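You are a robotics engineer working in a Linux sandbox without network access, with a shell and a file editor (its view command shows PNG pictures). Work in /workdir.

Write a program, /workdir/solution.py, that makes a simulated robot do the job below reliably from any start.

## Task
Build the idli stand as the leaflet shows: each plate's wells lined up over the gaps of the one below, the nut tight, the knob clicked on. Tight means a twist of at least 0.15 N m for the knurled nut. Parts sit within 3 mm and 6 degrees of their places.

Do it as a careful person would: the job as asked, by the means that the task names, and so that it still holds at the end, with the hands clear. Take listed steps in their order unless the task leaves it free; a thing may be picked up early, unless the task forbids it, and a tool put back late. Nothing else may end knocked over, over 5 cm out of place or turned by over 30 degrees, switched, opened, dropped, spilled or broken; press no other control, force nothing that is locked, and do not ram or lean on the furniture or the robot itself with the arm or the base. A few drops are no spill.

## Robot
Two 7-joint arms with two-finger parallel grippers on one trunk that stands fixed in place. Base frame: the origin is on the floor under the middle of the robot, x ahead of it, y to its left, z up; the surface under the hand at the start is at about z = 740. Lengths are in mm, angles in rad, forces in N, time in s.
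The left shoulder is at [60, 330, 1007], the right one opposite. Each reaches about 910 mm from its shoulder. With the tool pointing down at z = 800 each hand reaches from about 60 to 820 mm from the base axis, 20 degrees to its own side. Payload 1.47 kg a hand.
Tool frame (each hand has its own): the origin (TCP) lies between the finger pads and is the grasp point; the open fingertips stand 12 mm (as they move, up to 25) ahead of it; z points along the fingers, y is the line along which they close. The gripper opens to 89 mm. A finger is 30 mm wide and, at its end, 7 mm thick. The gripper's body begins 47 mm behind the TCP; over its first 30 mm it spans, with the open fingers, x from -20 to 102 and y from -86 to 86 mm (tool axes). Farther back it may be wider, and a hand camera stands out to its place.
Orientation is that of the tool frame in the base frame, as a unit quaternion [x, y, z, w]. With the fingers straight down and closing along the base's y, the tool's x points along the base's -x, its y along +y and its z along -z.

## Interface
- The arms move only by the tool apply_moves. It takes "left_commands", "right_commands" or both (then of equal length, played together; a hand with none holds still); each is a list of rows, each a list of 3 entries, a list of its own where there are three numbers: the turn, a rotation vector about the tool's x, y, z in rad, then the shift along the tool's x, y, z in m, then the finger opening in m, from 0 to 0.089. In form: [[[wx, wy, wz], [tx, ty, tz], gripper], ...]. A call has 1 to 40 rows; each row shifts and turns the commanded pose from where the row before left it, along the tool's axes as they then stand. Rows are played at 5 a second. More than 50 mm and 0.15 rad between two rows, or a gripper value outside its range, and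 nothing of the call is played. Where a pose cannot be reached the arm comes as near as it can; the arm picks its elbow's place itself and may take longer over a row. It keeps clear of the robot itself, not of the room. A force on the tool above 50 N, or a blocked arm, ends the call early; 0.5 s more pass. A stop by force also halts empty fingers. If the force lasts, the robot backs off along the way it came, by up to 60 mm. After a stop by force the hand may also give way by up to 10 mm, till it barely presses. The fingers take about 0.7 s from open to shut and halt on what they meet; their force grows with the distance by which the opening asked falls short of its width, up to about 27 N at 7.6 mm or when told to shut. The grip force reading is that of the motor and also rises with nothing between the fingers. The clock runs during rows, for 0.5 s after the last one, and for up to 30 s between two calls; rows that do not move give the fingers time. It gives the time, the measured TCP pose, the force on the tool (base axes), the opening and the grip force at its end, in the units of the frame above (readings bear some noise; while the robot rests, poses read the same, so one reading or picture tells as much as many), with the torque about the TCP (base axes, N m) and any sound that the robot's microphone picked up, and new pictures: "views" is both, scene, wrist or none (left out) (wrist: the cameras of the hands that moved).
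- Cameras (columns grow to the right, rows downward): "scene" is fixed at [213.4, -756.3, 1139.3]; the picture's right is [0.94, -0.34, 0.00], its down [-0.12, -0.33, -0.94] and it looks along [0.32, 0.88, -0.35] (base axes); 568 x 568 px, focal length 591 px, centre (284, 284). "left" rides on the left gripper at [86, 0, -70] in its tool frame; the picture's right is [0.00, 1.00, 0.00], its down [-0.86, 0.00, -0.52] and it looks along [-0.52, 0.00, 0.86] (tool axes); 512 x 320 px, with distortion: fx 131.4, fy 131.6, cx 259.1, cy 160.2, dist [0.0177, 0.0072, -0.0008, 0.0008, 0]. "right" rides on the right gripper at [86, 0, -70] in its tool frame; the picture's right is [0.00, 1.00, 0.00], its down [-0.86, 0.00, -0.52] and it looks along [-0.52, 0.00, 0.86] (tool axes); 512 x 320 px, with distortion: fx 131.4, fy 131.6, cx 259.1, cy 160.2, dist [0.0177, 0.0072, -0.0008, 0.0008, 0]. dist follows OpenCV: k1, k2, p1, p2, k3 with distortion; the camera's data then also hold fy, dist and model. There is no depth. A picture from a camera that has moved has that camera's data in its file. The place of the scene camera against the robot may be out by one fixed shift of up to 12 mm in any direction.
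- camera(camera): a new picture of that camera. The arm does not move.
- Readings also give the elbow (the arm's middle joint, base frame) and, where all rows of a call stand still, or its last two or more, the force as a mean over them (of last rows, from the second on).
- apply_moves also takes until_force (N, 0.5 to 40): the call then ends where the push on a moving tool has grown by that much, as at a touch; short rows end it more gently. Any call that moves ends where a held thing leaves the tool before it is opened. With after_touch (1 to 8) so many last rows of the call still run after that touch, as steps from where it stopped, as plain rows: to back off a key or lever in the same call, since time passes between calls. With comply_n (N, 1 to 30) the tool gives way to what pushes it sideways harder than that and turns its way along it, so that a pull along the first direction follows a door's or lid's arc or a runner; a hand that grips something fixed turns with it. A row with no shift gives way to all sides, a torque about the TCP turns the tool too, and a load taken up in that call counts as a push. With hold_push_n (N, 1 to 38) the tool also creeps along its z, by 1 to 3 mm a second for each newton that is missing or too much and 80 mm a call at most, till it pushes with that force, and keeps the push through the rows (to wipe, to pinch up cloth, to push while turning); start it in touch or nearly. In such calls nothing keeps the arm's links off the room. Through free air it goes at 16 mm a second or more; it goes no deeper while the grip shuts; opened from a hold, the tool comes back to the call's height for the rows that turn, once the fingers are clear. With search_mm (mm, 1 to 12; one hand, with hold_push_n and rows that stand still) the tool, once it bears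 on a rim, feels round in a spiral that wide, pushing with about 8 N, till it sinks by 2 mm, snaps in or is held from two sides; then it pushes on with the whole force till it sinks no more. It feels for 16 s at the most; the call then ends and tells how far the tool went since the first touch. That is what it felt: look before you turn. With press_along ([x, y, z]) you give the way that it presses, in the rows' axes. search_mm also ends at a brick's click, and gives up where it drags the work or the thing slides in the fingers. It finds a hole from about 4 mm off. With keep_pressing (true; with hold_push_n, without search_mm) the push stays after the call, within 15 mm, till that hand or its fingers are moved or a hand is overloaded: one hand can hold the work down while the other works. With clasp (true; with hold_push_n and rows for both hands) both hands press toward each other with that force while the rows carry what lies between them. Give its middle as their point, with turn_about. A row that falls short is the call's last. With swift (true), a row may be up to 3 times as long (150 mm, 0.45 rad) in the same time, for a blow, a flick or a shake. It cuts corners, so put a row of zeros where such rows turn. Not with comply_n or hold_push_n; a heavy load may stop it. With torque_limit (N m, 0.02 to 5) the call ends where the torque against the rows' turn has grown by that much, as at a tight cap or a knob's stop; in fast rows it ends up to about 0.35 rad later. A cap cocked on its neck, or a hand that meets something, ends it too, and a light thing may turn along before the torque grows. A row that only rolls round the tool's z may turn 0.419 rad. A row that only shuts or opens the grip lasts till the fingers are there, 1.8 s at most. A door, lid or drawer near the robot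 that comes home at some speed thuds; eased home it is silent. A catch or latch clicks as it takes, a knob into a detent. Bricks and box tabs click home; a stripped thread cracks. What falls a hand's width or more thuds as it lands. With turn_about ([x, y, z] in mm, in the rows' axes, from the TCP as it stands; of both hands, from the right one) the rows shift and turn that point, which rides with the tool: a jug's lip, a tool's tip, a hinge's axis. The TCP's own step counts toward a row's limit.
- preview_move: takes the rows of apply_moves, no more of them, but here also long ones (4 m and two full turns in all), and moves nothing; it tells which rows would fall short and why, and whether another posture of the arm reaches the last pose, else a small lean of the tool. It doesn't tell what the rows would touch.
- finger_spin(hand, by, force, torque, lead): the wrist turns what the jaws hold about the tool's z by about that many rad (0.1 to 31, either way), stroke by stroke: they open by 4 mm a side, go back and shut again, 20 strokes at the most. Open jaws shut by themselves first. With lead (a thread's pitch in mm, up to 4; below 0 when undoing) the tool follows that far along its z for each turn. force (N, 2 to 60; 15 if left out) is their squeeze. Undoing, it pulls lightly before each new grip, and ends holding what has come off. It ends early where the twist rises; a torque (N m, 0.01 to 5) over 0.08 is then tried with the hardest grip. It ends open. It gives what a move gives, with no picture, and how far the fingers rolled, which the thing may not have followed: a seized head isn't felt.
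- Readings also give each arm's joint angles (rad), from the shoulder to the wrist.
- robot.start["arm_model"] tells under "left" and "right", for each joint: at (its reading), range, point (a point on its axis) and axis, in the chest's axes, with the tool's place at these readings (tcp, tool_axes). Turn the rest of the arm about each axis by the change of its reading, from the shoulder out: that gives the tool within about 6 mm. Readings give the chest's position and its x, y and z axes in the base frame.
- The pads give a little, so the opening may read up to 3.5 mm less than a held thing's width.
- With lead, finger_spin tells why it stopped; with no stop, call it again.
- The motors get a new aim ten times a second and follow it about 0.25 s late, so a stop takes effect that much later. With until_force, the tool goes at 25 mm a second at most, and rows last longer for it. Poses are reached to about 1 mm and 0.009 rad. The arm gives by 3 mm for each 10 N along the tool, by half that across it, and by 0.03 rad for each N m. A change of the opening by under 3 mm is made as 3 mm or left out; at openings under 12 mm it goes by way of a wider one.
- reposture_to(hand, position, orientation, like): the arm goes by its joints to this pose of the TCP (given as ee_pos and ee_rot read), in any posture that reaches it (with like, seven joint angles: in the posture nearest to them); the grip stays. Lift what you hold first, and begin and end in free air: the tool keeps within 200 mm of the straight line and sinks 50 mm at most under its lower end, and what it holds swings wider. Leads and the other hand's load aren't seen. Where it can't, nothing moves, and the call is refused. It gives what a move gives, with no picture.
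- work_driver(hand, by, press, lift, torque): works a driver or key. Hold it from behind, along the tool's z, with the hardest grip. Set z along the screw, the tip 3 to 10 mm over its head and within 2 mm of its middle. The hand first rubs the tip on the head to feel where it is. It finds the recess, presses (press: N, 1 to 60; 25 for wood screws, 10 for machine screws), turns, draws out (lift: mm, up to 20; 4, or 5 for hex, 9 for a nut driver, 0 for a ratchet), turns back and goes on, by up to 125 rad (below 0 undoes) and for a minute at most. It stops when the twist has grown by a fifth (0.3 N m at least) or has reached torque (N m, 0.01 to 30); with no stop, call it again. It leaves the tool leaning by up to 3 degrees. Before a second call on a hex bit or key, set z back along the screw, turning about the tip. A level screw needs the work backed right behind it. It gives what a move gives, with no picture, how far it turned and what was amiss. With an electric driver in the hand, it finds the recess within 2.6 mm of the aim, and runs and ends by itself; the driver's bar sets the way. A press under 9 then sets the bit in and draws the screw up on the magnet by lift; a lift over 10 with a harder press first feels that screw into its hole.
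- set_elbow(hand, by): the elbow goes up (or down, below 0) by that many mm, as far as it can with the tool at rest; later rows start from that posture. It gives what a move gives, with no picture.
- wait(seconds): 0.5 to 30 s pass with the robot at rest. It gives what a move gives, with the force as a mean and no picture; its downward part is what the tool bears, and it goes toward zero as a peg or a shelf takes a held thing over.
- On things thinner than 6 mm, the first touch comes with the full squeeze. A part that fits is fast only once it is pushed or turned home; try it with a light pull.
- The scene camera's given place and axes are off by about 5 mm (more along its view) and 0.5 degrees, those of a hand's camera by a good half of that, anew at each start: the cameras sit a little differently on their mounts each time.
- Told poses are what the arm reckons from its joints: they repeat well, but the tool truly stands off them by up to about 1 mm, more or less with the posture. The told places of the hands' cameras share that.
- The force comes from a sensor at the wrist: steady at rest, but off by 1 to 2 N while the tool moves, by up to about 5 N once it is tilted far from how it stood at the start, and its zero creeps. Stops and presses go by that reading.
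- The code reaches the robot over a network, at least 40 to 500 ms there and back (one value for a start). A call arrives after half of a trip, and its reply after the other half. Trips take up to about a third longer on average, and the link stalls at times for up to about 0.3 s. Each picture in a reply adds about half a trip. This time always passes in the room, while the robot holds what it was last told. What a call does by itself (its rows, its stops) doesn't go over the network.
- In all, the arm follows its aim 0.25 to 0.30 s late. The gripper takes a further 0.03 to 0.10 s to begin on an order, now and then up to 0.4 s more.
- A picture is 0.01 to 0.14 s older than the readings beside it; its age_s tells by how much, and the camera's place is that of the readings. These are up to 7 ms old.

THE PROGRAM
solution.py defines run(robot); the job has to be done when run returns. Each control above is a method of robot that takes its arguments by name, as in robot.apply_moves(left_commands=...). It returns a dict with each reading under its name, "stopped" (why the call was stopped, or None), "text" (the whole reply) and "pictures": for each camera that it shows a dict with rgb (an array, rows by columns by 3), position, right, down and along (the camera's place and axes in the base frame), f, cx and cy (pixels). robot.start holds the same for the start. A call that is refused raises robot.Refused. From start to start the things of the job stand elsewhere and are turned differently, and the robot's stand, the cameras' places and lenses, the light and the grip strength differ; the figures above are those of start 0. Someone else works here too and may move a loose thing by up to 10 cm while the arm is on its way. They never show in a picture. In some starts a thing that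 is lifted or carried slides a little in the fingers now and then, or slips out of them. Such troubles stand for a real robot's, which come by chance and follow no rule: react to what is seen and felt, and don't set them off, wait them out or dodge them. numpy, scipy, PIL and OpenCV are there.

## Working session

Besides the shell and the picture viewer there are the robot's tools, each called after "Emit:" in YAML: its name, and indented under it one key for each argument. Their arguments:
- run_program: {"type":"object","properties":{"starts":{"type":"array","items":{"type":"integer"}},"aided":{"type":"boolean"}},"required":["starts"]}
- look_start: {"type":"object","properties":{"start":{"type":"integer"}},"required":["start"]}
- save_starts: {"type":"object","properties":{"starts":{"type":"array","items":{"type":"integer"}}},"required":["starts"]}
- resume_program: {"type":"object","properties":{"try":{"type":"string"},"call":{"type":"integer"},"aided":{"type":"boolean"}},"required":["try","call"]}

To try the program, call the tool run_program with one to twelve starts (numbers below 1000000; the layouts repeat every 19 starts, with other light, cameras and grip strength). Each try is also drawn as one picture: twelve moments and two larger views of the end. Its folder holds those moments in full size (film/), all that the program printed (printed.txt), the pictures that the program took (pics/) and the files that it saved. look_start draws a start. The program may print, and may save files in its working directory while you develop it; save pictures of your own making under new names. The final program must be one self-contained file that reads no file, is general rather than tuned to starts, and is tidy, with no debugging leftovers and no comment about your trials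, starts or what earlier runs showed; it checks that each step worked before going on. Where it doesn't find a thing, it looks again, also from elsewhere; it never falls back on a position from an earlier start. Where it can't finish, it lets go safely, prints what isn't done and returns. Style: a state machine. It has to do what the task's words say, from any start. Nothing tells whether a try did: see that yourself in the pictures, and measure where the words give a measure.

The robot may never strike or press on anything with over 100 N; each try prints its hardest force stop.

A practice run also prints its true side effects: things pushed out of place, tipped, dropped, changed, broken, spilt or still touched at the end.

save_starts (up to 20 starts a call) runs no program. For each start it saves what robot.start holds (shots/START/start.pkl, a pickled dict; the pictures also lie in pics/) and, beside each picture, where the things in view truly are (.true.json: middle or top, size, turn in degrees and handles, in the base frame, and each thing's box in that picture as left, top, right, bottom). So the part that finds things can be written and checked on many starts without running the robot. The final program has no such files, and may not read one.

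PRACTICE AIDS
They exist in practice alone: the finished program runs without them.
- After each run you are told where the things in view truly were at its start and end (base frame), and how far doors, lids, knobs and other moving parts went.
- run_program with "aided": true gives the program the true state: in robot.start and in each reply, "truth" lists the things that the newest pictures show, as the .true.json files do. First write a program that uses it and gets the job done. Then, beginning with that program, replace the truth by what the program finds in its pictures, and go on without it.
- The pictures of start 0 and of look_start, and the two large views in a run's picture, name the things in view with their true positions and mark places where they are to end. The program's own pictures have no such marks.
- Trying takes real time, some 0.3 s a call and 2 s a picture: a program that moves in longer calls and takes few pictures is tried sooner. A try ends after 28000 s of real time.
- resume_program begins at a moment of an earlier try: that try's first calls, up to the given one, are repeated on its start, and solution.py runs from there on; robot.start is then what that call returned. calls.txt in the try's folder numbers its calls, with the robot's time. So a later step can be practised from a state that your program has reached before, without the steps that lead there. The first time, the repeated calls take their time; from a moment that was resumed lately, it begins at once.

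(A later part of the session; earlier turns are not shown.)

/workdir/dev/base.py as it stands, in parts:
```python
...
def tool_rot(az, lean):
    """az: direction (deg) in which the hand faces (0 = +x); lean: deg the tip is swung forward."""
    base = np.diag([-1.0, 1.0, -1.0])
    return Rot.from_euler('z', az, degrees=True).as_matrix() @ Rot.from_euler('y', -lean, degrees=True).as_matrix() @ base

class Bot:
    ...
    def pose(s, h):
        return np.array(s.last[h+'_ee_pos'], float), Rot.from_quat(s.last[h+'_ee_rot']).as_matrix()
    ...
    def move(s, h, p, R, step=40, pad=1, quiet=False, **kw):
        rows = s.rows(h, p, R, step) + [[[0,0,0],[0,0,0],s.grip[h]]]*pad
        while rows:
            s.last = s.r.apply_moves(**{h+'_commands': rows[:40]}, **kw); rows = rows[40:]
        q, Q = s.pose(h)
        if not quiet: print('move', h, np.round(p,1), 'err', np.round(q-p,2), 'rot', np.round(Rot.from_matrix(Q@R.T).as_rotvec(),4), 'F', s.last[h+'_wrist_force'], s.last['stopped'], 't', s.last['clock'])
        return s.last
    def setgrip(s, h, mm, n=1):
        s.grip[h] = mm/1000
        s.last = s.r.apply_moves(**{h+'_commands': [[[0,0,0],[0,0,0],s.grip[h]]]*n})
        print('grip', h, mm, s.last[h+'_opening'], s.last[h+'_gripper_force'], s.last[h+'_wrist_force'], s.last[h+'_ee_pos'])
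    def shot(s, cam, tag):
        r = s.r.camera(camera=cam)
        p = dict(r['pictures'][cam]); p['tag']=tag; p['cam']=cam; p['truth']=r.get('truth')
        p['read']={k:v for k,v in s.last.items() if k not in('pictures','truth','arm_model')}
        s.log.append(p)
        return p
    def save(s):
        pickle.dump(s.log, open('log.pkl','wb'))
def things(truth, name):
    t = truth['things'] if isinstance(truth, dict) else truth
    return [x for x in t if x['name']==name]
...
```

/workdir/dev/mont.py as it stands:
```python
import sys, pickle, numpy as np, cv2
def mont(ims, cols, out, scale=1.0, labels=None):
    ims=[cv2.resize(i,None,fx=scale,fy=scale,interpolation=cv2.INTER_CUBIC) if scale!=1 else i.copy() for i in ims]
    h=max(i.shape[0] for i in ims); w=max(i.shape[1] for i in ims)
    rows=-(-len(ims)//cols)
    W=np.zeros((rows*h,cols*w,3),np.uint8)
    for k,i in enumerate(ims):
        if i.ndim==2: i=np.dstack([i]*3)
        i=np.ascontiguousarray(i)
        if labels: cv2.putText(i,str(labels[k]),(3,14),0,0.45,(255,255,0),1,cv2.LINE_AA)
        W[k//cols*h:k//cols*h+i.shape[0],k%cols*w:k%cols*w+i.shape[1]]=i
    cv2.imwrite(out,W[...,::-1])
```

View /tmp/a.png

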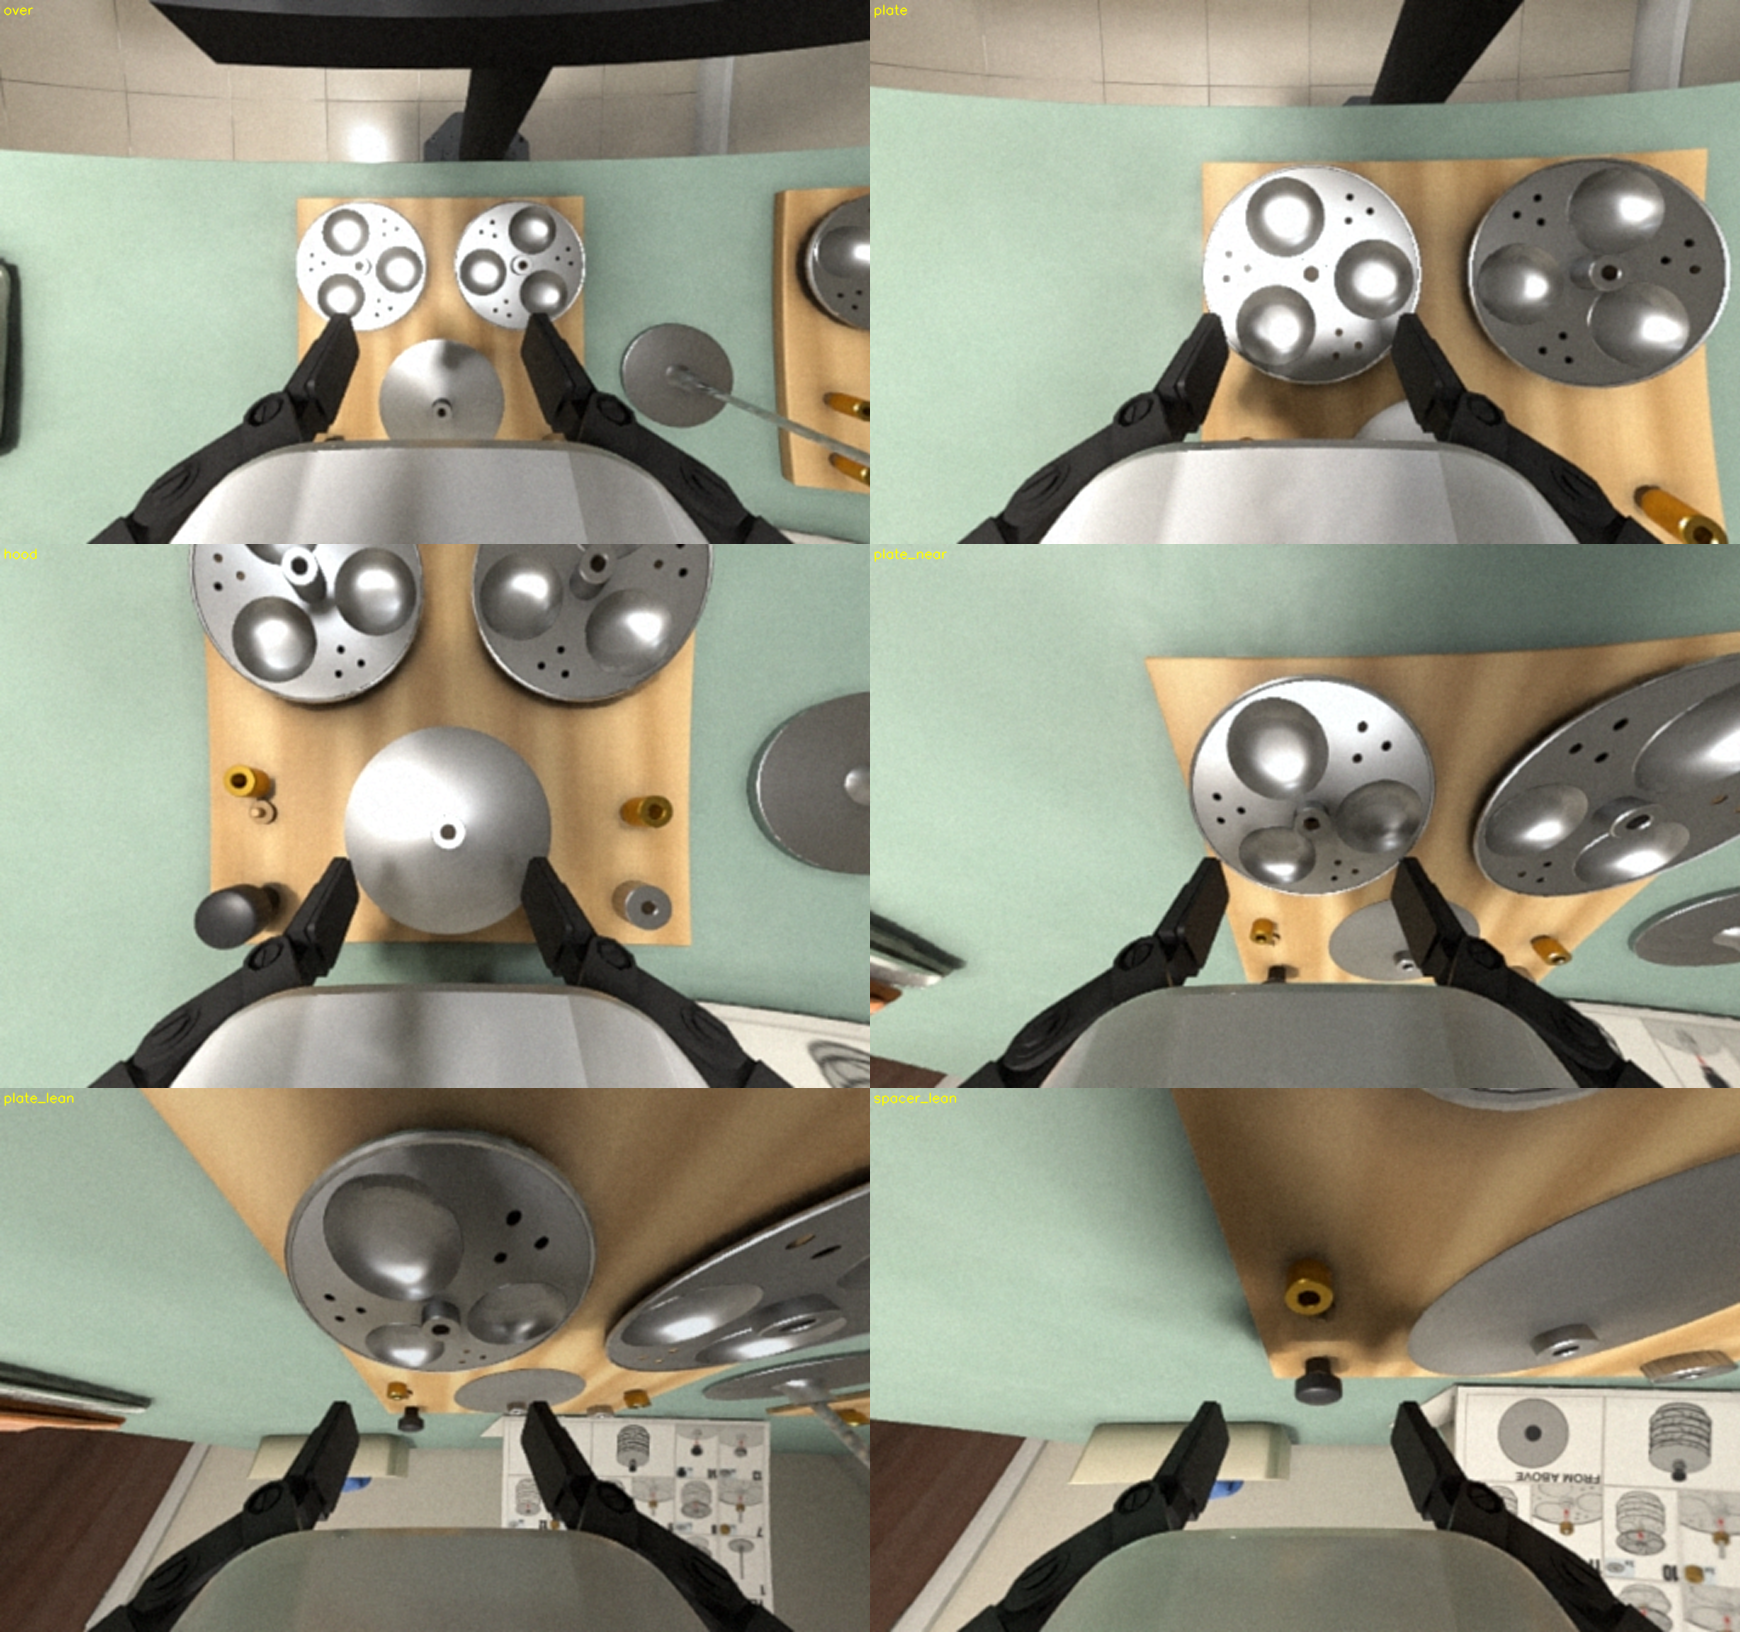

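View /tmp/b.png

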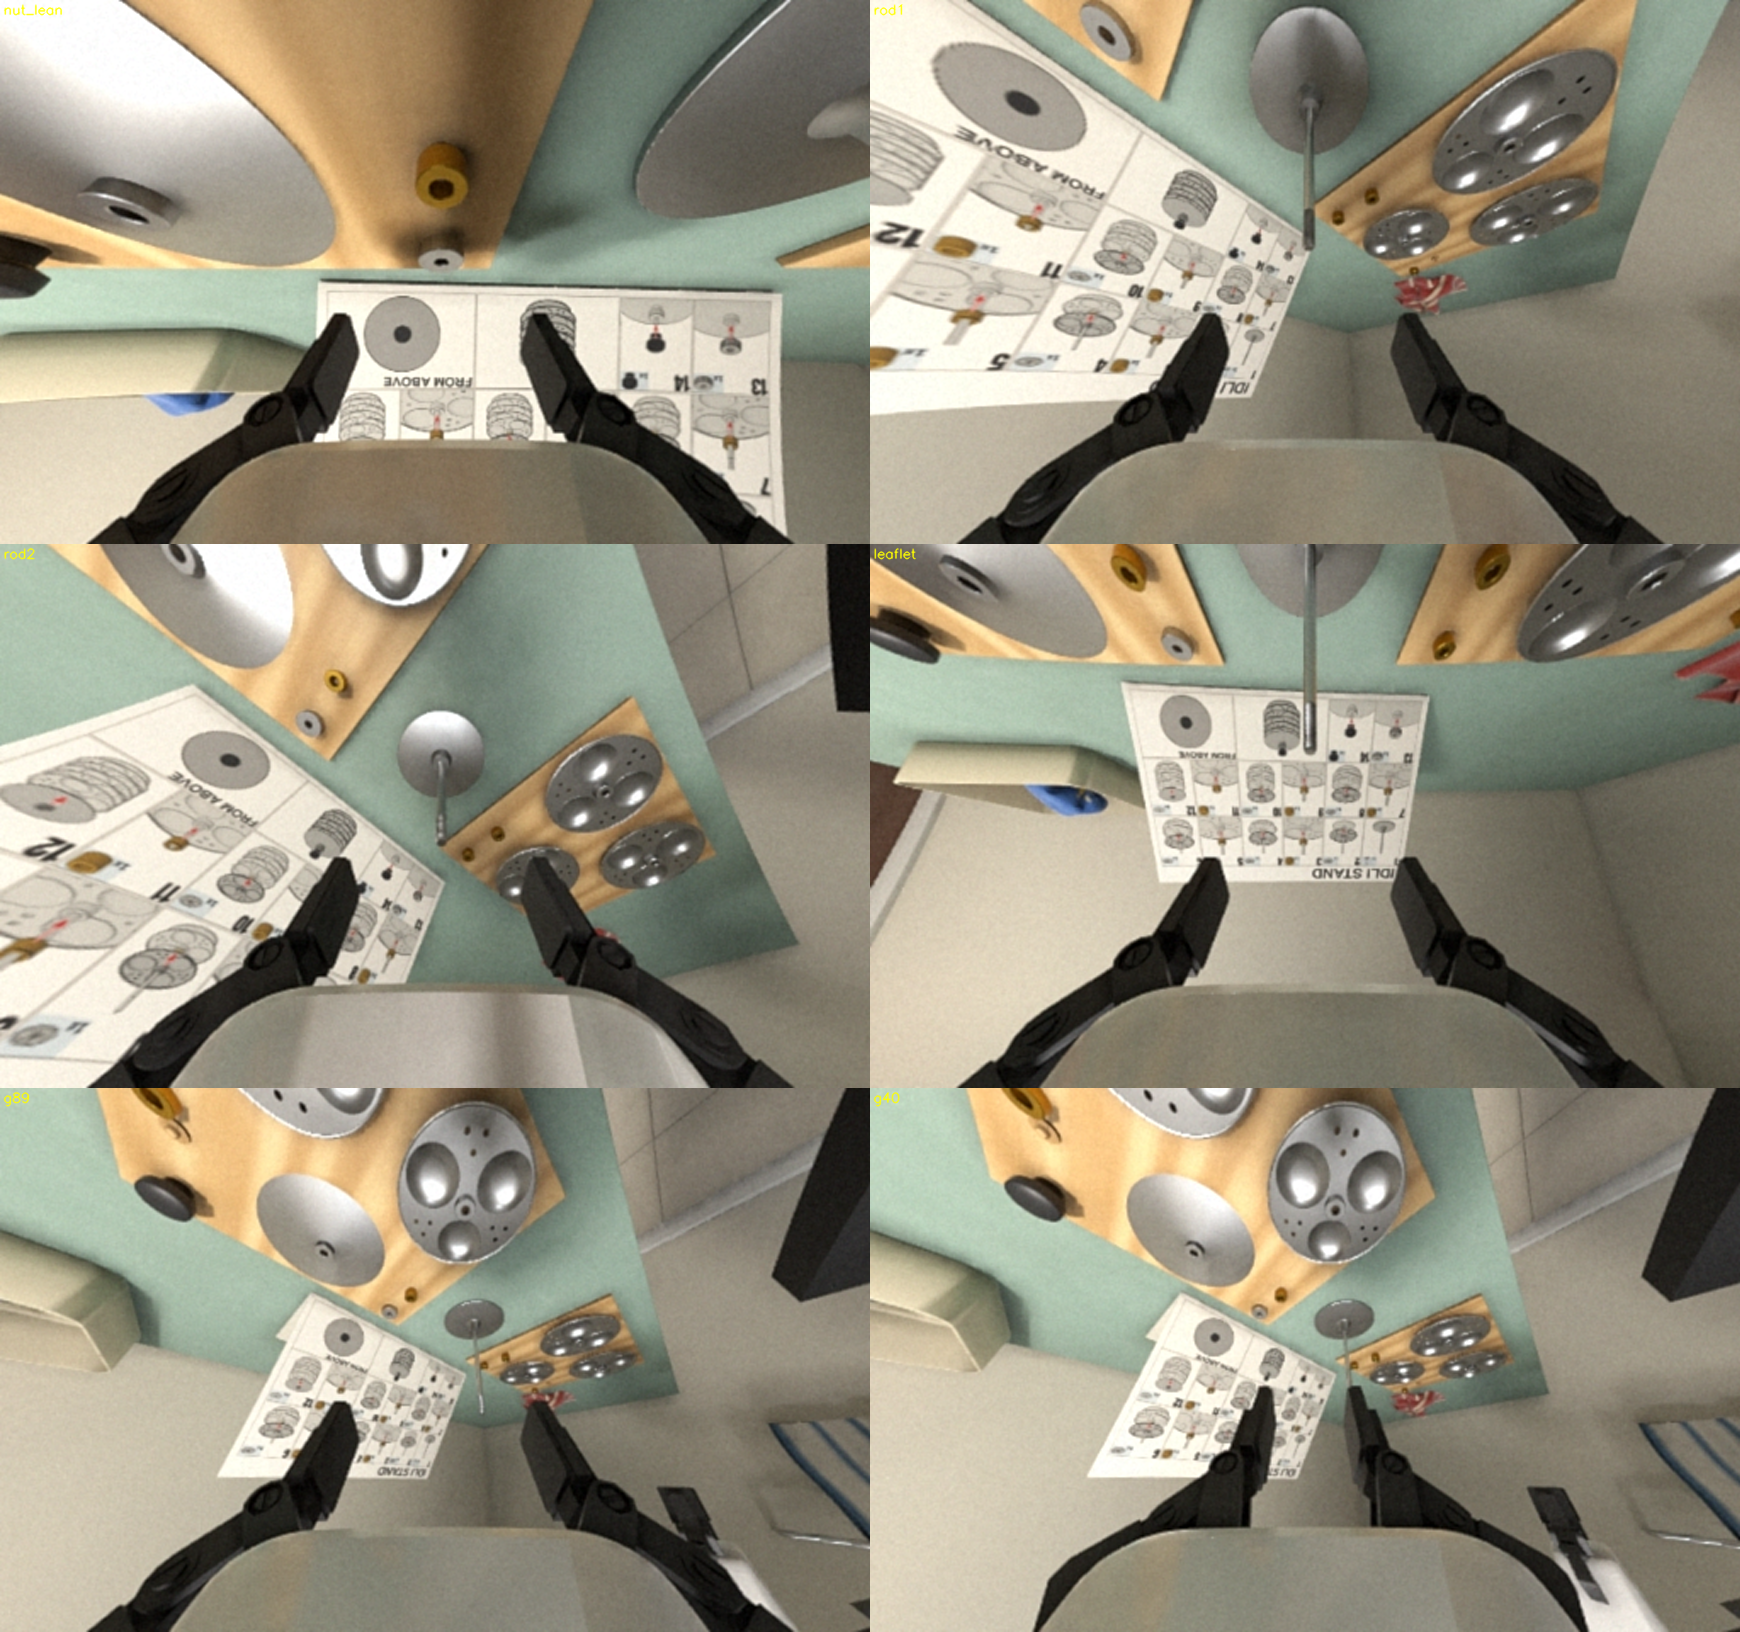

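```bash
cd /workdir/dev; cat > cam0.py <<'EOF'
import numpy as np, cv2
class View:
    def __init__(s,p):
        s.rgb=p['rgb']; s.pos=np.array(p['position'],float)
        M=np.array([p['right'],p['down'],p['along']],float); U,_,V=np.linalg.svd(M); s.M=U@V
        s.fx=p['f']; s.fy=p.get('fy',p['f']); s.cx=p['cx']; s.cy=p['cy']; s.d=np.array(p.get('dist',[0]*5),float)
    def proj(s,P):
        q=(np.asarray(P,float)-s.pos)@s.M.T
        z=np.maximum(q[...,2],1e-3); x=q[...,0]/z; y=q[...,1]/z; r=x*x+y*y
        k1,k2,p1,p2,k3=s.d; g=1+r*(k1+r*(k2+r*k3))
        return np.stack([s.fx*(x*g+2*p1*x*y+p2*(r+2*x*x))+s.cx, s.fy*(y*g+p1*(r+2*y*y)+2*p2*x*y)+s.cy],-1)
    def plane(s,c,ex,ey,half,res):
        a=np.arange(-half[0],half[0]+1e-6,res); b=np.arange(-half[1],half[1]+1e-6,res)
        P=np.array(c,float)+a[None,:,None]*np.array(ex,float)+b[:,None,None]*np.array(ey,float)
        uv=s.proj(P).astype(np.float32)
        return cv2.remap(s.rgb,uv[...,0],uv[...,1],cv2.INTER_CUBIC)
def grid(im,half,res,step=10):
    im=im.copy(); o=im.copy()
    for k in np.arange(-200,201,step):
        x=int(round((k+half[0])/res)); y=int(round((k+half[1])/res))
        c=(255,0,0) if k==0 else (0,0,255)
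        cv2.line(o,(x,0),(x,9999),c,1); cv2.line(o,(0,y),(9999,y),c,1)
    return cv2.addWeighted(im,0.75,o,0.25,0)
EOF
python3 -c "
from mont import *; from cam0 import *
L=pickle.load(open('../runs/003_start0/log.pkl','rb'))
P={(p['cam'],p['tag']):View(p) for p in L}
ims=[]
for k,c in [(('right','plate_lean'),(443,-241,760)),(('right','plate_near'),(443,-241,760))]:
    ims.append(grid(P[k].plane(c,(1,0,0),(0,-1,0),(80,80),0.25),(80,80),0.25))
mont(ims,2,'/tmp/a.png')
v=P['scene','g20']
mont([v.rgb[30:330,130:430]]+[P['scene','rod1'].rgb[0:300,130:430]],2,'/tmp/b.png',2)
"
```

```text
(no output)
```

View /tmp/a.png

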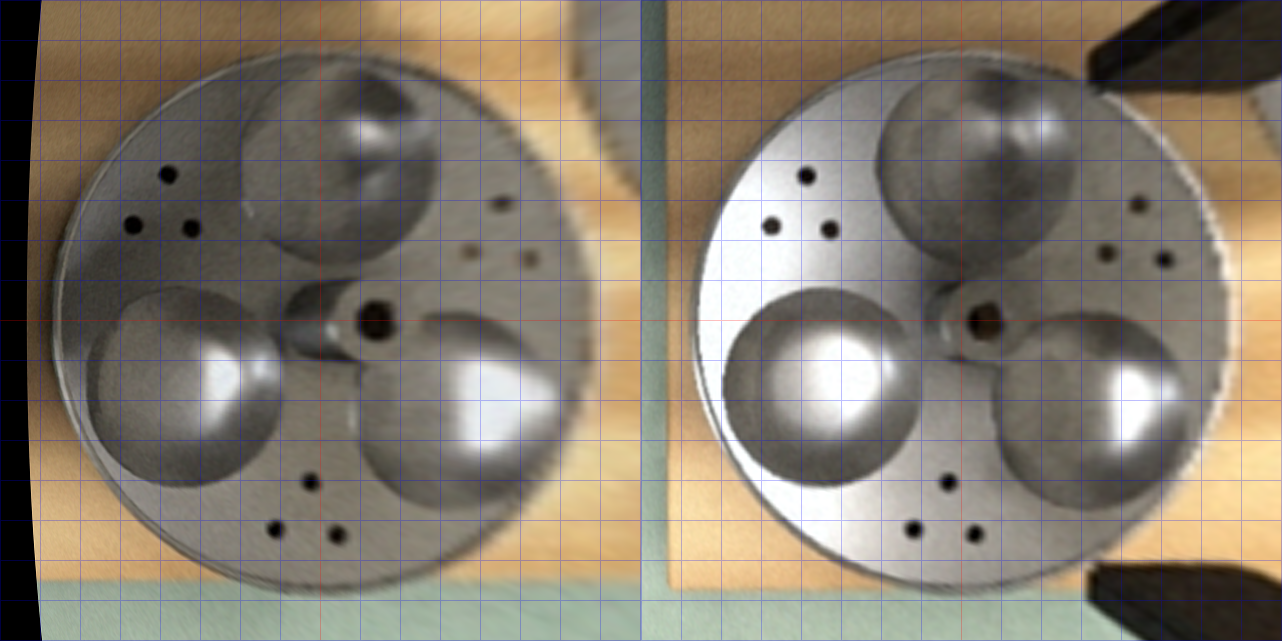

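View /tmp/b.png

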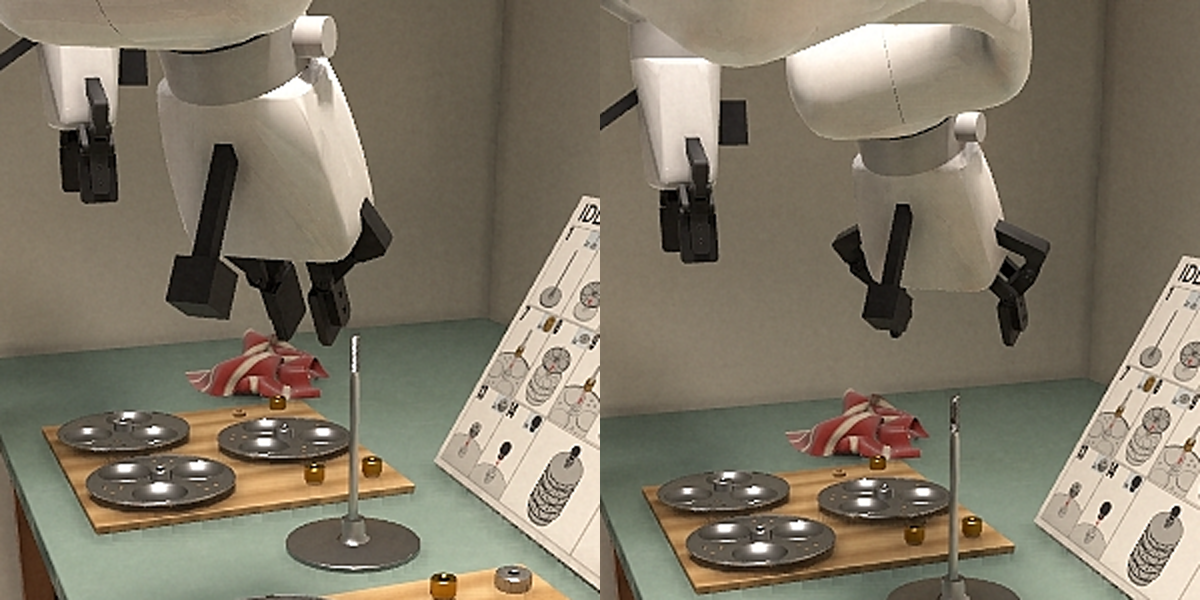

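```bash
cd /workdir && cat > dev/e2.py <<'EOF'
def run(robot):
    b = Bot(robot)
    b.move('left', [400,330,1030], tool_rot(0,0))
    b.grip['right']=0.020
    b.move('right', [335,-430,950], tool_rot(-20,0), pad=4); b.shot('scene','side'); b.shot('right','g20')
    b.move('right', [335,-430,950], tool_rot(-110,0), pad=4); b.shot('scene','front')
    b.setgrip('right', 45); b.shot('scene','front45')
    b.move('right', [480,-420,850], tool_rot(-30,0))
    for lean,g in ((0,89),(0,60),(0,40),(0,30),(0,20),(20,20),(30,20),(40,20),(-30,20),(-45,20),(-55,20)):
        b.grip['right']=g/1000
        R=tool_rot(-30,lean)
        b.move('right', [480,-420,785], R, pad=4)
        r=b.move('right', [480,-420,740], R, step=1.5, pad=0, until_force=2.0, quiet=True)
        print('touch',lean,g,r['right_ee_pos'],r['right_wrist_force'],r['stopped'], r['clock'])
        r=b.last=robot.wait(seconds=0.5); print('   ',r['right_ee_pos'],r['right_wrist_force'], r['right_moment'])
        if lean in (30,40,-55): b.shot('scene','touch%d'%lean)
        b.move('right', [480,-420,795], R, quiet=True)
    b.save()
EOF
cat dev/base.py dev/e2.py > solution.py
```

```text
(no output)
```

Emit:
run_program:
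  starts: [0]

```text
start 0: the program ran to its end; ended at 105 s after 56 calls; force stops 0; side effects: none; picture: runs/004_start0/film.png
truly, at the start (base frame, mm): idli stand foot middle [568.0, 110.0, 832.0], turned -73.0 degrees; idli plate middle [443.0, 461.0, 759.0], turned 100.0 degrees; brass spacer middle [636.0, 512.0, 755.0], turned 145.0 degrees; idli plate middle [443.0, 289.0, 759.0], turned 165.0 degrees; brass spacer middle [585.0, 250.0, 759.0], turned 90.0 degrees; idli plate middle [597.0, 375.0, 759.0], turned 130.0 degrees; brass spacer middle [645.0, 250.0, 759.0], turned 90.0 degrees; idli plate middle [443.0, -69.0, 759.0], turned -170.0 degrees; brass spacer middle [585.0, -30.0, 759.0], turned 90.0 degrees; idli plate middle [443.0, -241.0, 759.0], turned 115.0 degrees; brass spacer middle [565.0, -286.0, 755.0], turned -50.0 degrees; drip hood middle [597.0, -155.0, 759.0], turned 90.0 degrees; knurled nut middle [645.0, -30.0, 755.0], turned 90.0 degrees; black lifting knob middle [645.0, -280.0, 764.0], turned 90.0 degrees; hood board middle [520.0, -155.0, 749.0], turned -90.0 degrees; plate board middle [520.0, 375.0, 749.0], turned -90.0 degrees
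truly, at the end (base frame, mm): idli stand foot middle [568.0, 110.0, 832.0], turned -73.0 degrees; idli plate middle [443.0, 461.0, 759.0], turned 100.0 degrees; brass spacer middle [636.0, 512.0, 755.0], turned 145.0 degrees; idli plate middle [443.0, 289.0, 759.0], turned 165.0 degrees; brass spacer middle [585.0, 250.0, 759.0], turned 90.0 degrees; idli plate middle [597.0, 375.0, 759.0], turned 130.0 degrees; brass spacer middle [645.0, 250.0, 759.0], turned 90.0 degrees; idli plate middle [443.0, -69.0, 759.0], turned -170.0 degrees; brass spacer middle [585.0, -30.0, 759.0], turned 90.0 degrees; idli plate middle [443.0, -241.0, 759.0], turned 115.0 degrees; brass spacer middle [565.0, -286.0, 755.0], turned -50.0 degrees; drip hood middle [597.0, -155.0, 759.0], turned 90.0 degrees; knurled nut middle [645.0, -30.0, 755.0], turned 90.0 degrees; black lifting knob middle [645.0, -280.0, 764.0], turned 90.0 degrees; hood board middle [520.0, -155.0, 749.0], turned -90.0 degrees; folded white t-shirt middle [545.0, -690.0, 750.0], turned -91.0 degrees
pose now lies on the row's line, as far along as the tool got 53.7
    [480.3, -420.1, 765.5] [0.0, 0.1, 0.0] [-0.01, 0.01, 0.01]
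move right [ 480 -420  785] err [ 0.1 -0.6 -0.2] rot [-0.0017 -0.0019  0.006 ] F [0.8, 0.4, 0.0] None t 58.1
touch 20 20 [479.7, -420.6, 769.1] [0.9, 0.3, 0.4] stopped in row 13 (right hand): the force on the tool changed by as much as was asked; the commanded pose now lies on the row's line, as far along as the tool got 61.3
    [479.7, -420.5, 769.1] [0.9, 0.1, 0.3] [-0.02, 0.15, -0.03]
move right [ 480 -420  785] err [ 0.   0.3 -0.4] rot [ 0.0023 -0.0006 -0.0014] F [1.2, 0.6, 0.2] None t 65.7
touch 30 20 [480.7, -420.5, 769.4] [1.0, 1.0, 0.2] stopped in row 12 (right hand): the force on the tool changed by as much as was asked; the commanded pose now lies on the row's line, as far along as the tool got 68.8
    [480.7, -420.6, 769.4] [1.1, 0.8, 0.5] [-0.07, 0.16, -0.08]
move right [ 480 -420  785] err [-0.9  1.   0. ] rot [-0.0014  0.0033 -0.0025] F [1.7, 0.5, 0.3] None t 73.2
touch 40 20 [479.7, -419.5, 769.2] [1.3, 0.8, 0.6] stopped in row 14 (right hand): the force on the tool changed by as much as was asked; the commanded pose now lies on the row's line, as far along as the tool got 76.6
    [479.7, -419.5, 769.2] [1.2, 0.9, 0.5] [-0.09, 0.18, -0.15]
move right [ 480 -420  785] err [0.9 0.8 0.7] rot [-0.0028 -0.0032  0.0002] F [-0.9, -0.4, -0.1] None t 83.1
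touch -30 20 [480.4, -419.3, 769.4] [-1.1, -0.3, 0.2] stopped in row 13 (right hand): the force on the tool changed by as much as was asked; the commanded pose now lies on the row's line, as far along as the tool got 86.4
    [480.3, -419.3, 769.4] [-1.0, -0.3, 0.1] [0.03, -0.11, -0.05]
move right [ 480 -420  785] err [-0.7  0.6  0.7] rot [ 0.0025  0.0022 -0.0004] F [-1.5, -0.2, -0.2] None t 90.8
touch -45 20 [480.7, -420.3, 768.5] [-1.4, -0.1, 0.7] stopped in row 13 (right hand): the force on the tool changed by as much as was asked; the commanded pose now lies on the row's line, as far along as the tool got 94.1
    [480.7, -420.3, 768.6] [-1.4, 0.0, 0.3] [-0.02, -0.17, -0.06]
move right [ 480 -420  785] err [-0.1  0.6  0.8] rot [-0.0021  0.0003  0.0024] F [-1.8, 0.1, -0.1] None t 98.3
touch -55 20 [480.2, -419.9, 766.9] [-2.1, 0.2, 0.6] stopped in row 15 (right hand): the force on the tool changed by as much as was asked; the commanded pose now lies on the row's line, as far along as the tool got 102.0
    [480.2, -419.8, 766.9] [-1.7, 0.0, 0.1] [0.0, -0.14, -0.09]
```

```bash
cd /workdir/dev; grep -A1 touch ../runs/004_start0/printed.txt | cut -c1-70 | head -16; python3 -c "
from mont import *; from cam0 import *; from base import *
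L=pickle.load(open('../runs/004_start0/log.pkl','rb'))
P={(p['cam'],p['tag']):p for p in L}
ims=[]
for tag,ax in (('side',0),('front',1),('front45',1)):
    p=P['scene',tag]; r=p['read']; R=Rot.from_quat(r['right_ee_rot']).as_matrix(); t=np.array(r['right_ee_pos'])
    ims.append(grid(View(p).plane(t+R@[0,0,-100],R[:,ax],R[:,2],(120,150),0.5),(120,150),0.5))
mont(ims,3,'/tmp/a.png')
mont([P['scene',t].get('rgb')[200:568,200:568] for t in ('touch30','touch40','touch-55')],3,'/tmp/b.png')
"
```

```text
touch 0 89 [479.7, -419.8, 752.6] [0.3, -0.1, 0.1] stopped in row 24 (
    [479.7, -419.8, 752.6] [0.2, -0.1, 0.1] [0.01, 0.04, 0.01]
--
touch 0 60 [480.3, -419.4, 761.3] [0.0, -0.3, 0.6] stopped in row 18 (
    [480.3, -419.4, 761.3] [0.1, -0.2, 0.4] [0.01, 0.02, 0.0]
--
touch 0 40 [480.3, -419.5, 764.3] [0.1, -0.4, 0.4] stopped in row 16 (
    [480.3, -419.5, 764.3] [0.2, -0.2, 0.5] [0.01, 0.04, 0.0]
--
touch 0 30 [480.4, -420.4, 765.2] [0.2, 0.3, 0.3] stopped in row 15 (r
    [480.3, -420.3, 765.2] [0.4, 0.4, 0.3] [-0.07, 0.06, 0.01]
--
touch 0 20 [480.3, -420.2, 765.5] [0.0, 0.1, 0.3] stopped in row 15 (r
    [480.3, -420.1, 765.5] [0.0, 0.1, 0.0] [-0.01, 0.01, 0.01]
--
touch 20 20 [479.7, -420.6, 769.1] [0.9, 0.3, 0.4] stopped in row 13 (
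```

View /tmp/a.png

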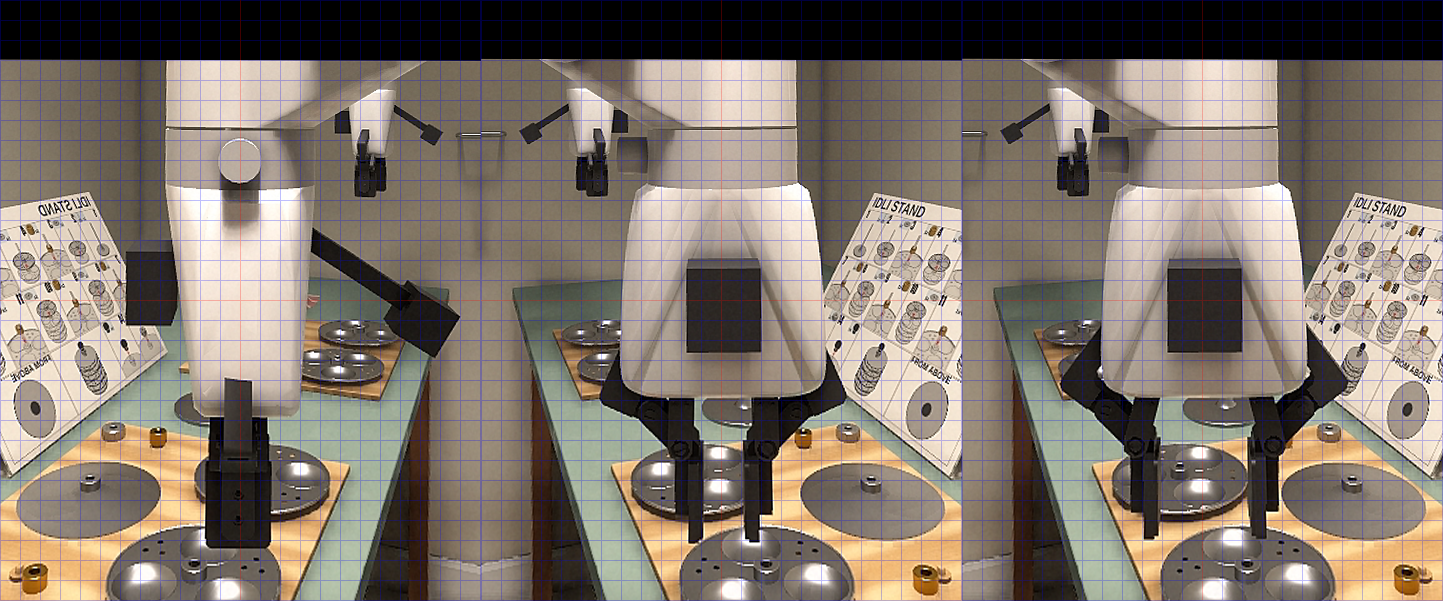

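View /tmp/b.png

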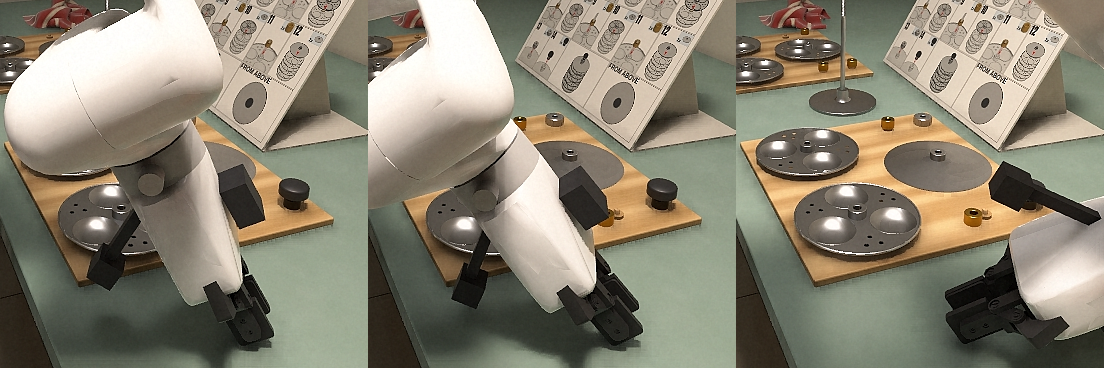

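```bash
cd /workdir && cat > dev/e3.py <<'EOF'
APEX=np.array([15.,0,25.5])
def run(robot):
    b = Bot(robot); h='right'
    b.move('left', [400,330,1030], tool_rot(0,0), quiet=True)
    def apex(p,R,**kw): return b.move(h, np.array(p,float)-R@APEX, R, **kw)
    def where():
        p,R=b.pose(h); return np.round(p+R@APEX,1)
    def tr(name, near):
        t=things(b.r.camera(camera='scene')['truth'],name); t=min(t,key=lambda t:np.linalg.norm(np.array(t['centre'])-near)); return t['centre'],t['yaw'],t['tilt']
    R=tool_rot(0,37); b.grip[h]=0.034
    c=np.array([442.,-241,0])
    apex(c+[0,0,800],R,pad=3); apex(c+[0,0,775],R,pad=2); b.shot(h,'pre')
    r=apex(c+[0,0,755],R,step=1,pad=0,until_force=1.5,quiet=True); print('touch',where(),r['stopped'])
    z=where()[2]
    apex(c+[0,0,z+1.0],R); b.shot(h,'open')
    b.setgrip(h,0,2); b.shot(h,'shut'); print(where())
    apex(c+[0,0,830],R,step=15); b.shot(h,'lift'); b.shot('scene','lift'); print(tr('idli plate',where()))
    print(robot.wait(seconds=1)['right_wrist_force'])
    apex(c+[0,0,960],R,step=30)
    rod=np.array([567.,110,0])
    apex(rod+[0,0,960],R,step=30); b.shot(h,'over'); b.shot('scene','over'); print(tr('idli plate',where()), b.last['right_joint angles'])
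    for d in ((0,0),(1,0),(2,0),(3,0),(-1,0),(-2,0),(-3,0),(0,1),(0,2),(0,3),(0,-1),(0,-2),(0,-3)):
        q=rod+[d[0],d[1],0]
        apex(q+[0,0,936],R,quiet=True,step=10); apex(q+[0,0,936],R,quiet=True)
        w=where()
        r=apex(q+[0,0,912],R,step=1.5,pad=0,until_force=2.0,quiet=True)
        print(d,w,'->',where(),r['right_wrist_force'],bool(r['stopped']),tr('idli plate',where()),tr('idli stand foot',where()))
        apex(where()*[1,1,0]+[0,0,936],R,quiet=True,step=5)
    b.shot(h,'after')
    apex(rod+[0,0,936],R,quiet=True); apex(rod+[0,0,936],R,quiet=True)
    for z in (900,860,820,790,750):
        r=apex(rod+[0,0,z],R,step=4,pad=0,until_force=3.0,quiet=True)
        print(z,where(),r['right_wrist_force'],r['right_moment'],bool(r['stopped']),tr('idli plate',where()),tr('idli stand foot',where()))
        if r['stopped']: break
    b.shot(h,'seat'); b.shot('scene','seat')
    b.setgrip(h,34,2); w=where()
    apex(w+[-30,0,40],R); b.shot(h,'left'); print(tr('idli plate',where()))
    apex(w+[-30,0,200],R)
    b.save()
EOF
cat dev/base.py dev/e3.py > solution.py
```

```text
(no output)
```

Emit:
run_program:
  starts: [0]
  aided: true

```text
start 0: the program ran to its end; ended at 115 s after 110 calls; force stops 0; side effects: none; picture: runs/005_start0/film.png
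truly, at the start (base frame, mm): idli stand foot middle [568.0, 110.0, 832.0], turned -73.0 degrees; idli plate middle [443.0, 461.0, 759.0], turned 100.0 degrees; brass spacer middle [636.0, 512.0, 755.0], turned 145.0 degrees; idli plate middle [443.0, 289.0, 759.0], turned 165.0 degrees; brass spacer middle [585.0, 250.0, 759.0], turned 90.0 degrees; idli plate middle [597.0, 375.0, 759.0], turned 130.0 degrees; brass spacer middle [645.0, 250.0, 759.0], turned 90.0 degrees; idli plate middle [443.0, -69.0, 759.0], turned -170.0 degrees; brass spacer middle [585.0, -30.0, 759.0], turned 90.0 degrees; idli plate middle [443.0, -241.0, 759.0], turned 115.0 degrees; brass spacer middle [565.0, -286.0, 755.0], turned -50.0 degrees; drip hood middle [597.0, -155.0, 759.0], turned 90.0 degrees; knurled nut middle [645.0, -30.0, 755.0], turned 90.0 degrees; black lifting knob middle [645.0, -280.0, 764.0], turned 90.0 degrees; hood board middle [520.0, -155.0, 749.0], turned -90.0 degrees; plate board middle [520.0, 375.0, 749.0], turned -90.0 degrees
truly, at the end (base frame, mm): idli stand foot middle [568.0, 110.0, 832.0], turned -73.0 degrees; idli plate middle [443.0, 461.0, 759.0], turned 100.0 degrees; brass spacer middle [636.0, 512.0, 755.0], turned 145.0 degrees; idli plate middle [443.0, 289.0, 759.0], turned 165.0 degrees; brass spacer middle [585.0, 250.0, 759.0], turned 90.0 degrees; idli plate middle [597.0, 375.0, 759.0], turned 130.0 degrees; brass spacer middle [645.0, 250.0, 759.0], turned 90.0 degrees; idli plate middle [443.0, -69.0, 759.0], turned -170.0 degrees; brass spacer middle [585.0, -30.0, 759.0], turned 90.0 degrees; idli plate middle [554.0, 101.0, 816.0], turned 97.0 degrees; brass spacer middle [565.0, -286.0, 755.0], turned -50.0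 degrees; drip hood middle [597.0, -155.0, 759.0], turned 90.0 degrees; knurled nut middle [645.0, -30.0, 755.0], turned 90.0 degrees; black lifting knob middle [645.0, -280.0, 764.0], turned 90.0 degrees; plate board middle [520.0, 375.0, 749.0], turned -90.0 degrees; idli stand leaflet middle [812.0, 65.0, 873.0], turned -93.0 degrees
None t 20.1
move right [563.6 110.  989.4] err [ -6.13 -19.5   -1.19] rot [-0.0019  0.0029 -0.0006] F [0.4, 1.1, -0.6] None t 23.5
([562.0, 91.0, 957.0], 114.0, 1) [-2.047, -1.267, 1.363, 0.501, -1.874, -1.382, 0.538]
(0, 0) [560.6  94.1 950.3] -> [562.9 101.6 930. ] [0.8, 0.8, -0.1] False ([564.0, 101.0, 928.0], 114.0, 0) ([568.0, 110.0, 832.0], -73.0, 0)
(1, 0) [561.9 100.9 935.4] -> [563.9 103.7 927. ] [1.1, 1.0, 0.6] True ([565.0, 103.0, 925.0], 114.0, 1) ([568.0, 110.0, 832.0], -73.0, 0)
(2, 0) [562.1 102.3 934.9] -> [564.1 104.1 927. ] [1.0, 0.9, 0.9] True ([565.0, 104.0, 925.0], 114.0, 1) ([568.0, 110.0, 832.0], -73.0, 0)
(3, 0) [563.  102.3 935.5] -> [565.1 103.9 926.9] [0.5, 1.2, 0.7] True ([566.0, 104.0, 925.0], 114.0, 1) ([568.0, 110.0, 832.0], -73.0, 0)
(-1, 0) [563.8 102.1 931.2] -> [563.4 103.6 927. ] [0.8, 0.7, 0.8] True ([565.0, 104.0, 925.0], 114.0, 1) ([568.0, 110.0, 832.0], -73.0, 0)
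(-2, 0) [562.6 103.1 928.5] -> [563.1 103.3 927.1] [0.7, 0.6, 0.2] True ([564.0, 103.0, 925.0], 114.0, 1) ([568.0, 110.0, 832.0], -73.0, 0)
(-3, 0) [561.8 101.7 935.3] -> [562.5 104.2 927.1] [1.0, 0.7, 0.9] True ([564.0, 104.0, 925.0], 114.0, 1) ([568.0, 110.0, 832.0], -73.0, 0)
(0, 1) [561.9 102.9 929. ] -> [562.5 103.8 927. ] [0.9, 0.8, 0.2] True ([564.0, 104.0, 925.0], 114.0, 1) ([568.0, 110.0, 832.0], -73.0, 0)
(0, 2) [561.  102.5 935.2] -> [562.6 104.3 926.9] [0.6, 0.4, 1.0] True ([564.0, 104.0, 925.0], 114.0, 1) ([568.0, 110.0, 832.0], -73.0, 0)
(0, 3) [561.6 102.9 935.7] -> [562.4 105.  927.1] [0.6, 0.3, 1.1] True ([564.0, 105.0, 925.0], 114.0, 1) ([568.0, 110.0, 832.0], -73.0, 0)
(0, -1) [560.9 103.6 934. ] -> [563.1 104.6 927.1] [0.5, 0.3, 0.8] True ([564.0, 105.0, 925.0], 114.0, 1) ([568.0, 110.0, 832.0], -73.0, 0)
(0, -2) [562.4 103.2 928.9] -> [562.9 103.7 927.2] [0.5, 1.2, 0.6] True ([564.0, 104.0, 925.0], 114.0, 1) ([568.0, 110.0, 832.0], -73.0, 0)
(0, -3) [561.9 102.2 935.1] -> [563.8 103.9 927. ] [0.7, 1.1, 0.8] True ([565.0, 104.0, 925.0], 114.0, 1) ([568.0, 110.0, 832.0], -73.0, 0)
900 [563.8 103.7 927. ] [0.7, 0.3, 0.5] [-0.05, 0.1, -0.04] True ([565.0, 104.0, 925.0], 114.0, 1) ([568.0, 110.0, 832.0], -73.0, 0)
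grip right 34 33.9 0.2 [-0.8, 0.8, 1.1] [559.9, 103.9, 956.7]
move right [530.  104.  996.7] err [ 0.17 -0.4   0.21] rot [0.0057 0.0029 0.0019] F [0.1, 0.8, 0.5] None t 113.7
([554.0, 101.0, 816.0], 97.0, 82)
move right [ 530.   104.  1156.7] err [  -0.43   -0.7  -147.89] rot [ 0.0006  0.0048 -0.0019] F [0.5, 0.7, 0.6] None t 115.1
```

```bash
cd /workdir/runs/005_start0; head -16 printed.txt | cut -c1-200; cd /workdir/dev; python3 -c "
from mont import *
L=pickle.load(open('../runs/005_start0/log.pkl','rb'))
for p in L: print(p['tag'],p['read']['right_joint angles'],p['read']['right_elbow'])
P={(p['cam'],p['tag']):p for p in L}
mont([P['right',t]['rgb'] for t in ('pre','shut','lift','over')]+[P['scene',t]['rgb'][100:420,:512] for t in ('lift','over')],2,'/tmp/a.png',1.2)
"
```

```text
move right [ 438.6 -241.   829.4] err [-0.03  0.4   0.01] rot [-0.0051  0.0029  0.0025] F [0.5, 1.0, 0.6] None t 4.9
move right [ 438.6 -241.   804.4] err [-0.03 -0.6   0.21] rot [0.0038 0.0004 0.0013] F [0.4, 0.9, 0.4] None t 6.2
touch [ 442.  -240.9  759.9] stopped in row 17 (right hand): the force on the tool changed by as much as was asked; the commanded pose now lies on the row's line, as far along as the tool got
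move right [ 438.6 -241.   790.3] err [-0.23  0.1   0.31] rot [-0.007  -0.0078  0.0019] F [0.4, 0.9, 0.7] None t 11.7
grip right 0 19.5 27.3 [0.5, 1.1, 0.8] [438.5, -240.9, 790.6]
[ 442.1 -241.2  761.2]
move right [ 438.6 -241.   859.4] err [ 0.37 -0.3  -0.49] rot [0.0076 0.0048 0.0025] F [0.5, 0.8, -0.5] None t 15.6
([443.0, -241.0, 827.0], 115.0, 1)
[0.5, 0.8, -0.5]
move right [ 438.6 -241.   989.4] err [-0.23 -0.3   0.31] rot [ 0.0006 -0.0015 -0.0019] F [0.7, 0.9, -0.5] None t 20.1
move right [563.6 110.  989.4] err [ -6.13 -19.5   -1.19] rot [-0.0019  0.0029 -0.0006] F [0.4, 1.1, -0.6] None t 23.5
([562.0, 91.0, 957.0], 114.0, 1) [-2.047, -1.267, 1.363, 0.501, -1.874, -1.382, 0.538]
(0, 0) [560.6  94.1 950.3] -> [562.9 101.6 930. ] [0.8, 0.8, -0.1] False ([564.0, 101.0, 928.0], 114.0, 0) ([568.0, 110.0, 832.0], -73.0, 0)
(1, 0) [561.9 100.9 935.4] -> [563.9 103.7 927. ] [1.1, 1.0, 0.6] True ([565.0, 103.0, 925.0], 114.0, 1) ([568.0, 110.0, 832.0], -73.0, 0)
(2, 0) [562.1 102.3 934.9] -> [564.1 104.1 927. ] [1.0, 0.9, 0.9] True ([565.0, 104.0, 925.0], 114.0, 1) ([568.0, 110.0, 832.0], -73.0, 0)
(3, 0) [563.  102.3 935.5] -> [565.1 103.9 926.9] [0.5, 1.2, 0.7] True ([566.0, 104.0, 925.0], 114.0, 1) ([568.0, 110.0, 832.0], -73.0, 0)
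pre [-1.459, -0.695, 1.607, 2.897, -0.787, -0.672, -1.908] [91.0, -136.0, 1230.9]
open [-1.518, -0.768, 1.712, 2.894, -0.709, -0.731, -1.909] [101.1, -119.0, 1213.1]
shut [-1.517, -0.768, 1.712, 2.894, -0.709, -0.73, -1.909] [101.1, -119.0, 1213.1]
lift [-1.018, -0.478, 1.038, 2.841, -1.227, -0.374, -1.707] [40.1, -212.2, 1279.0]
lift [-1.018, -0.478, 1.038, 2.841, -1.227, -0.374, -1.707] [40.1, -212.2, 1279.0]
over [-2.047, -1.267, 1.363, 0.501, -1.874, -1.382, 0.538] [232.1, -108.1, 1105.2]
over [-2.047, -1.267, 1.363, 0.501, -1.874, -1.382, 0.538] [232.1, -108.1, 1105.2]
after [-2.084, -1.367, 1.061, 0.457, -1.553, -1.429, 0.571] [238.1, -107.0, 1091.9]
seat [-2.049, -1.393, 1.077, 0.529, -1.569, -1.414, 0.545] [231.9, -99.0, 1082.9]
seat [-2.049, -1.393, 1.077, 0.529, -1.569, -1.414, 0.545] [231.9, -99.0, 1082.9]
left [-1.934, -1.367, 1.045, 0.71, -1.59, -1.487, 0.45] [201.9, -83.2, 1092.0]
```

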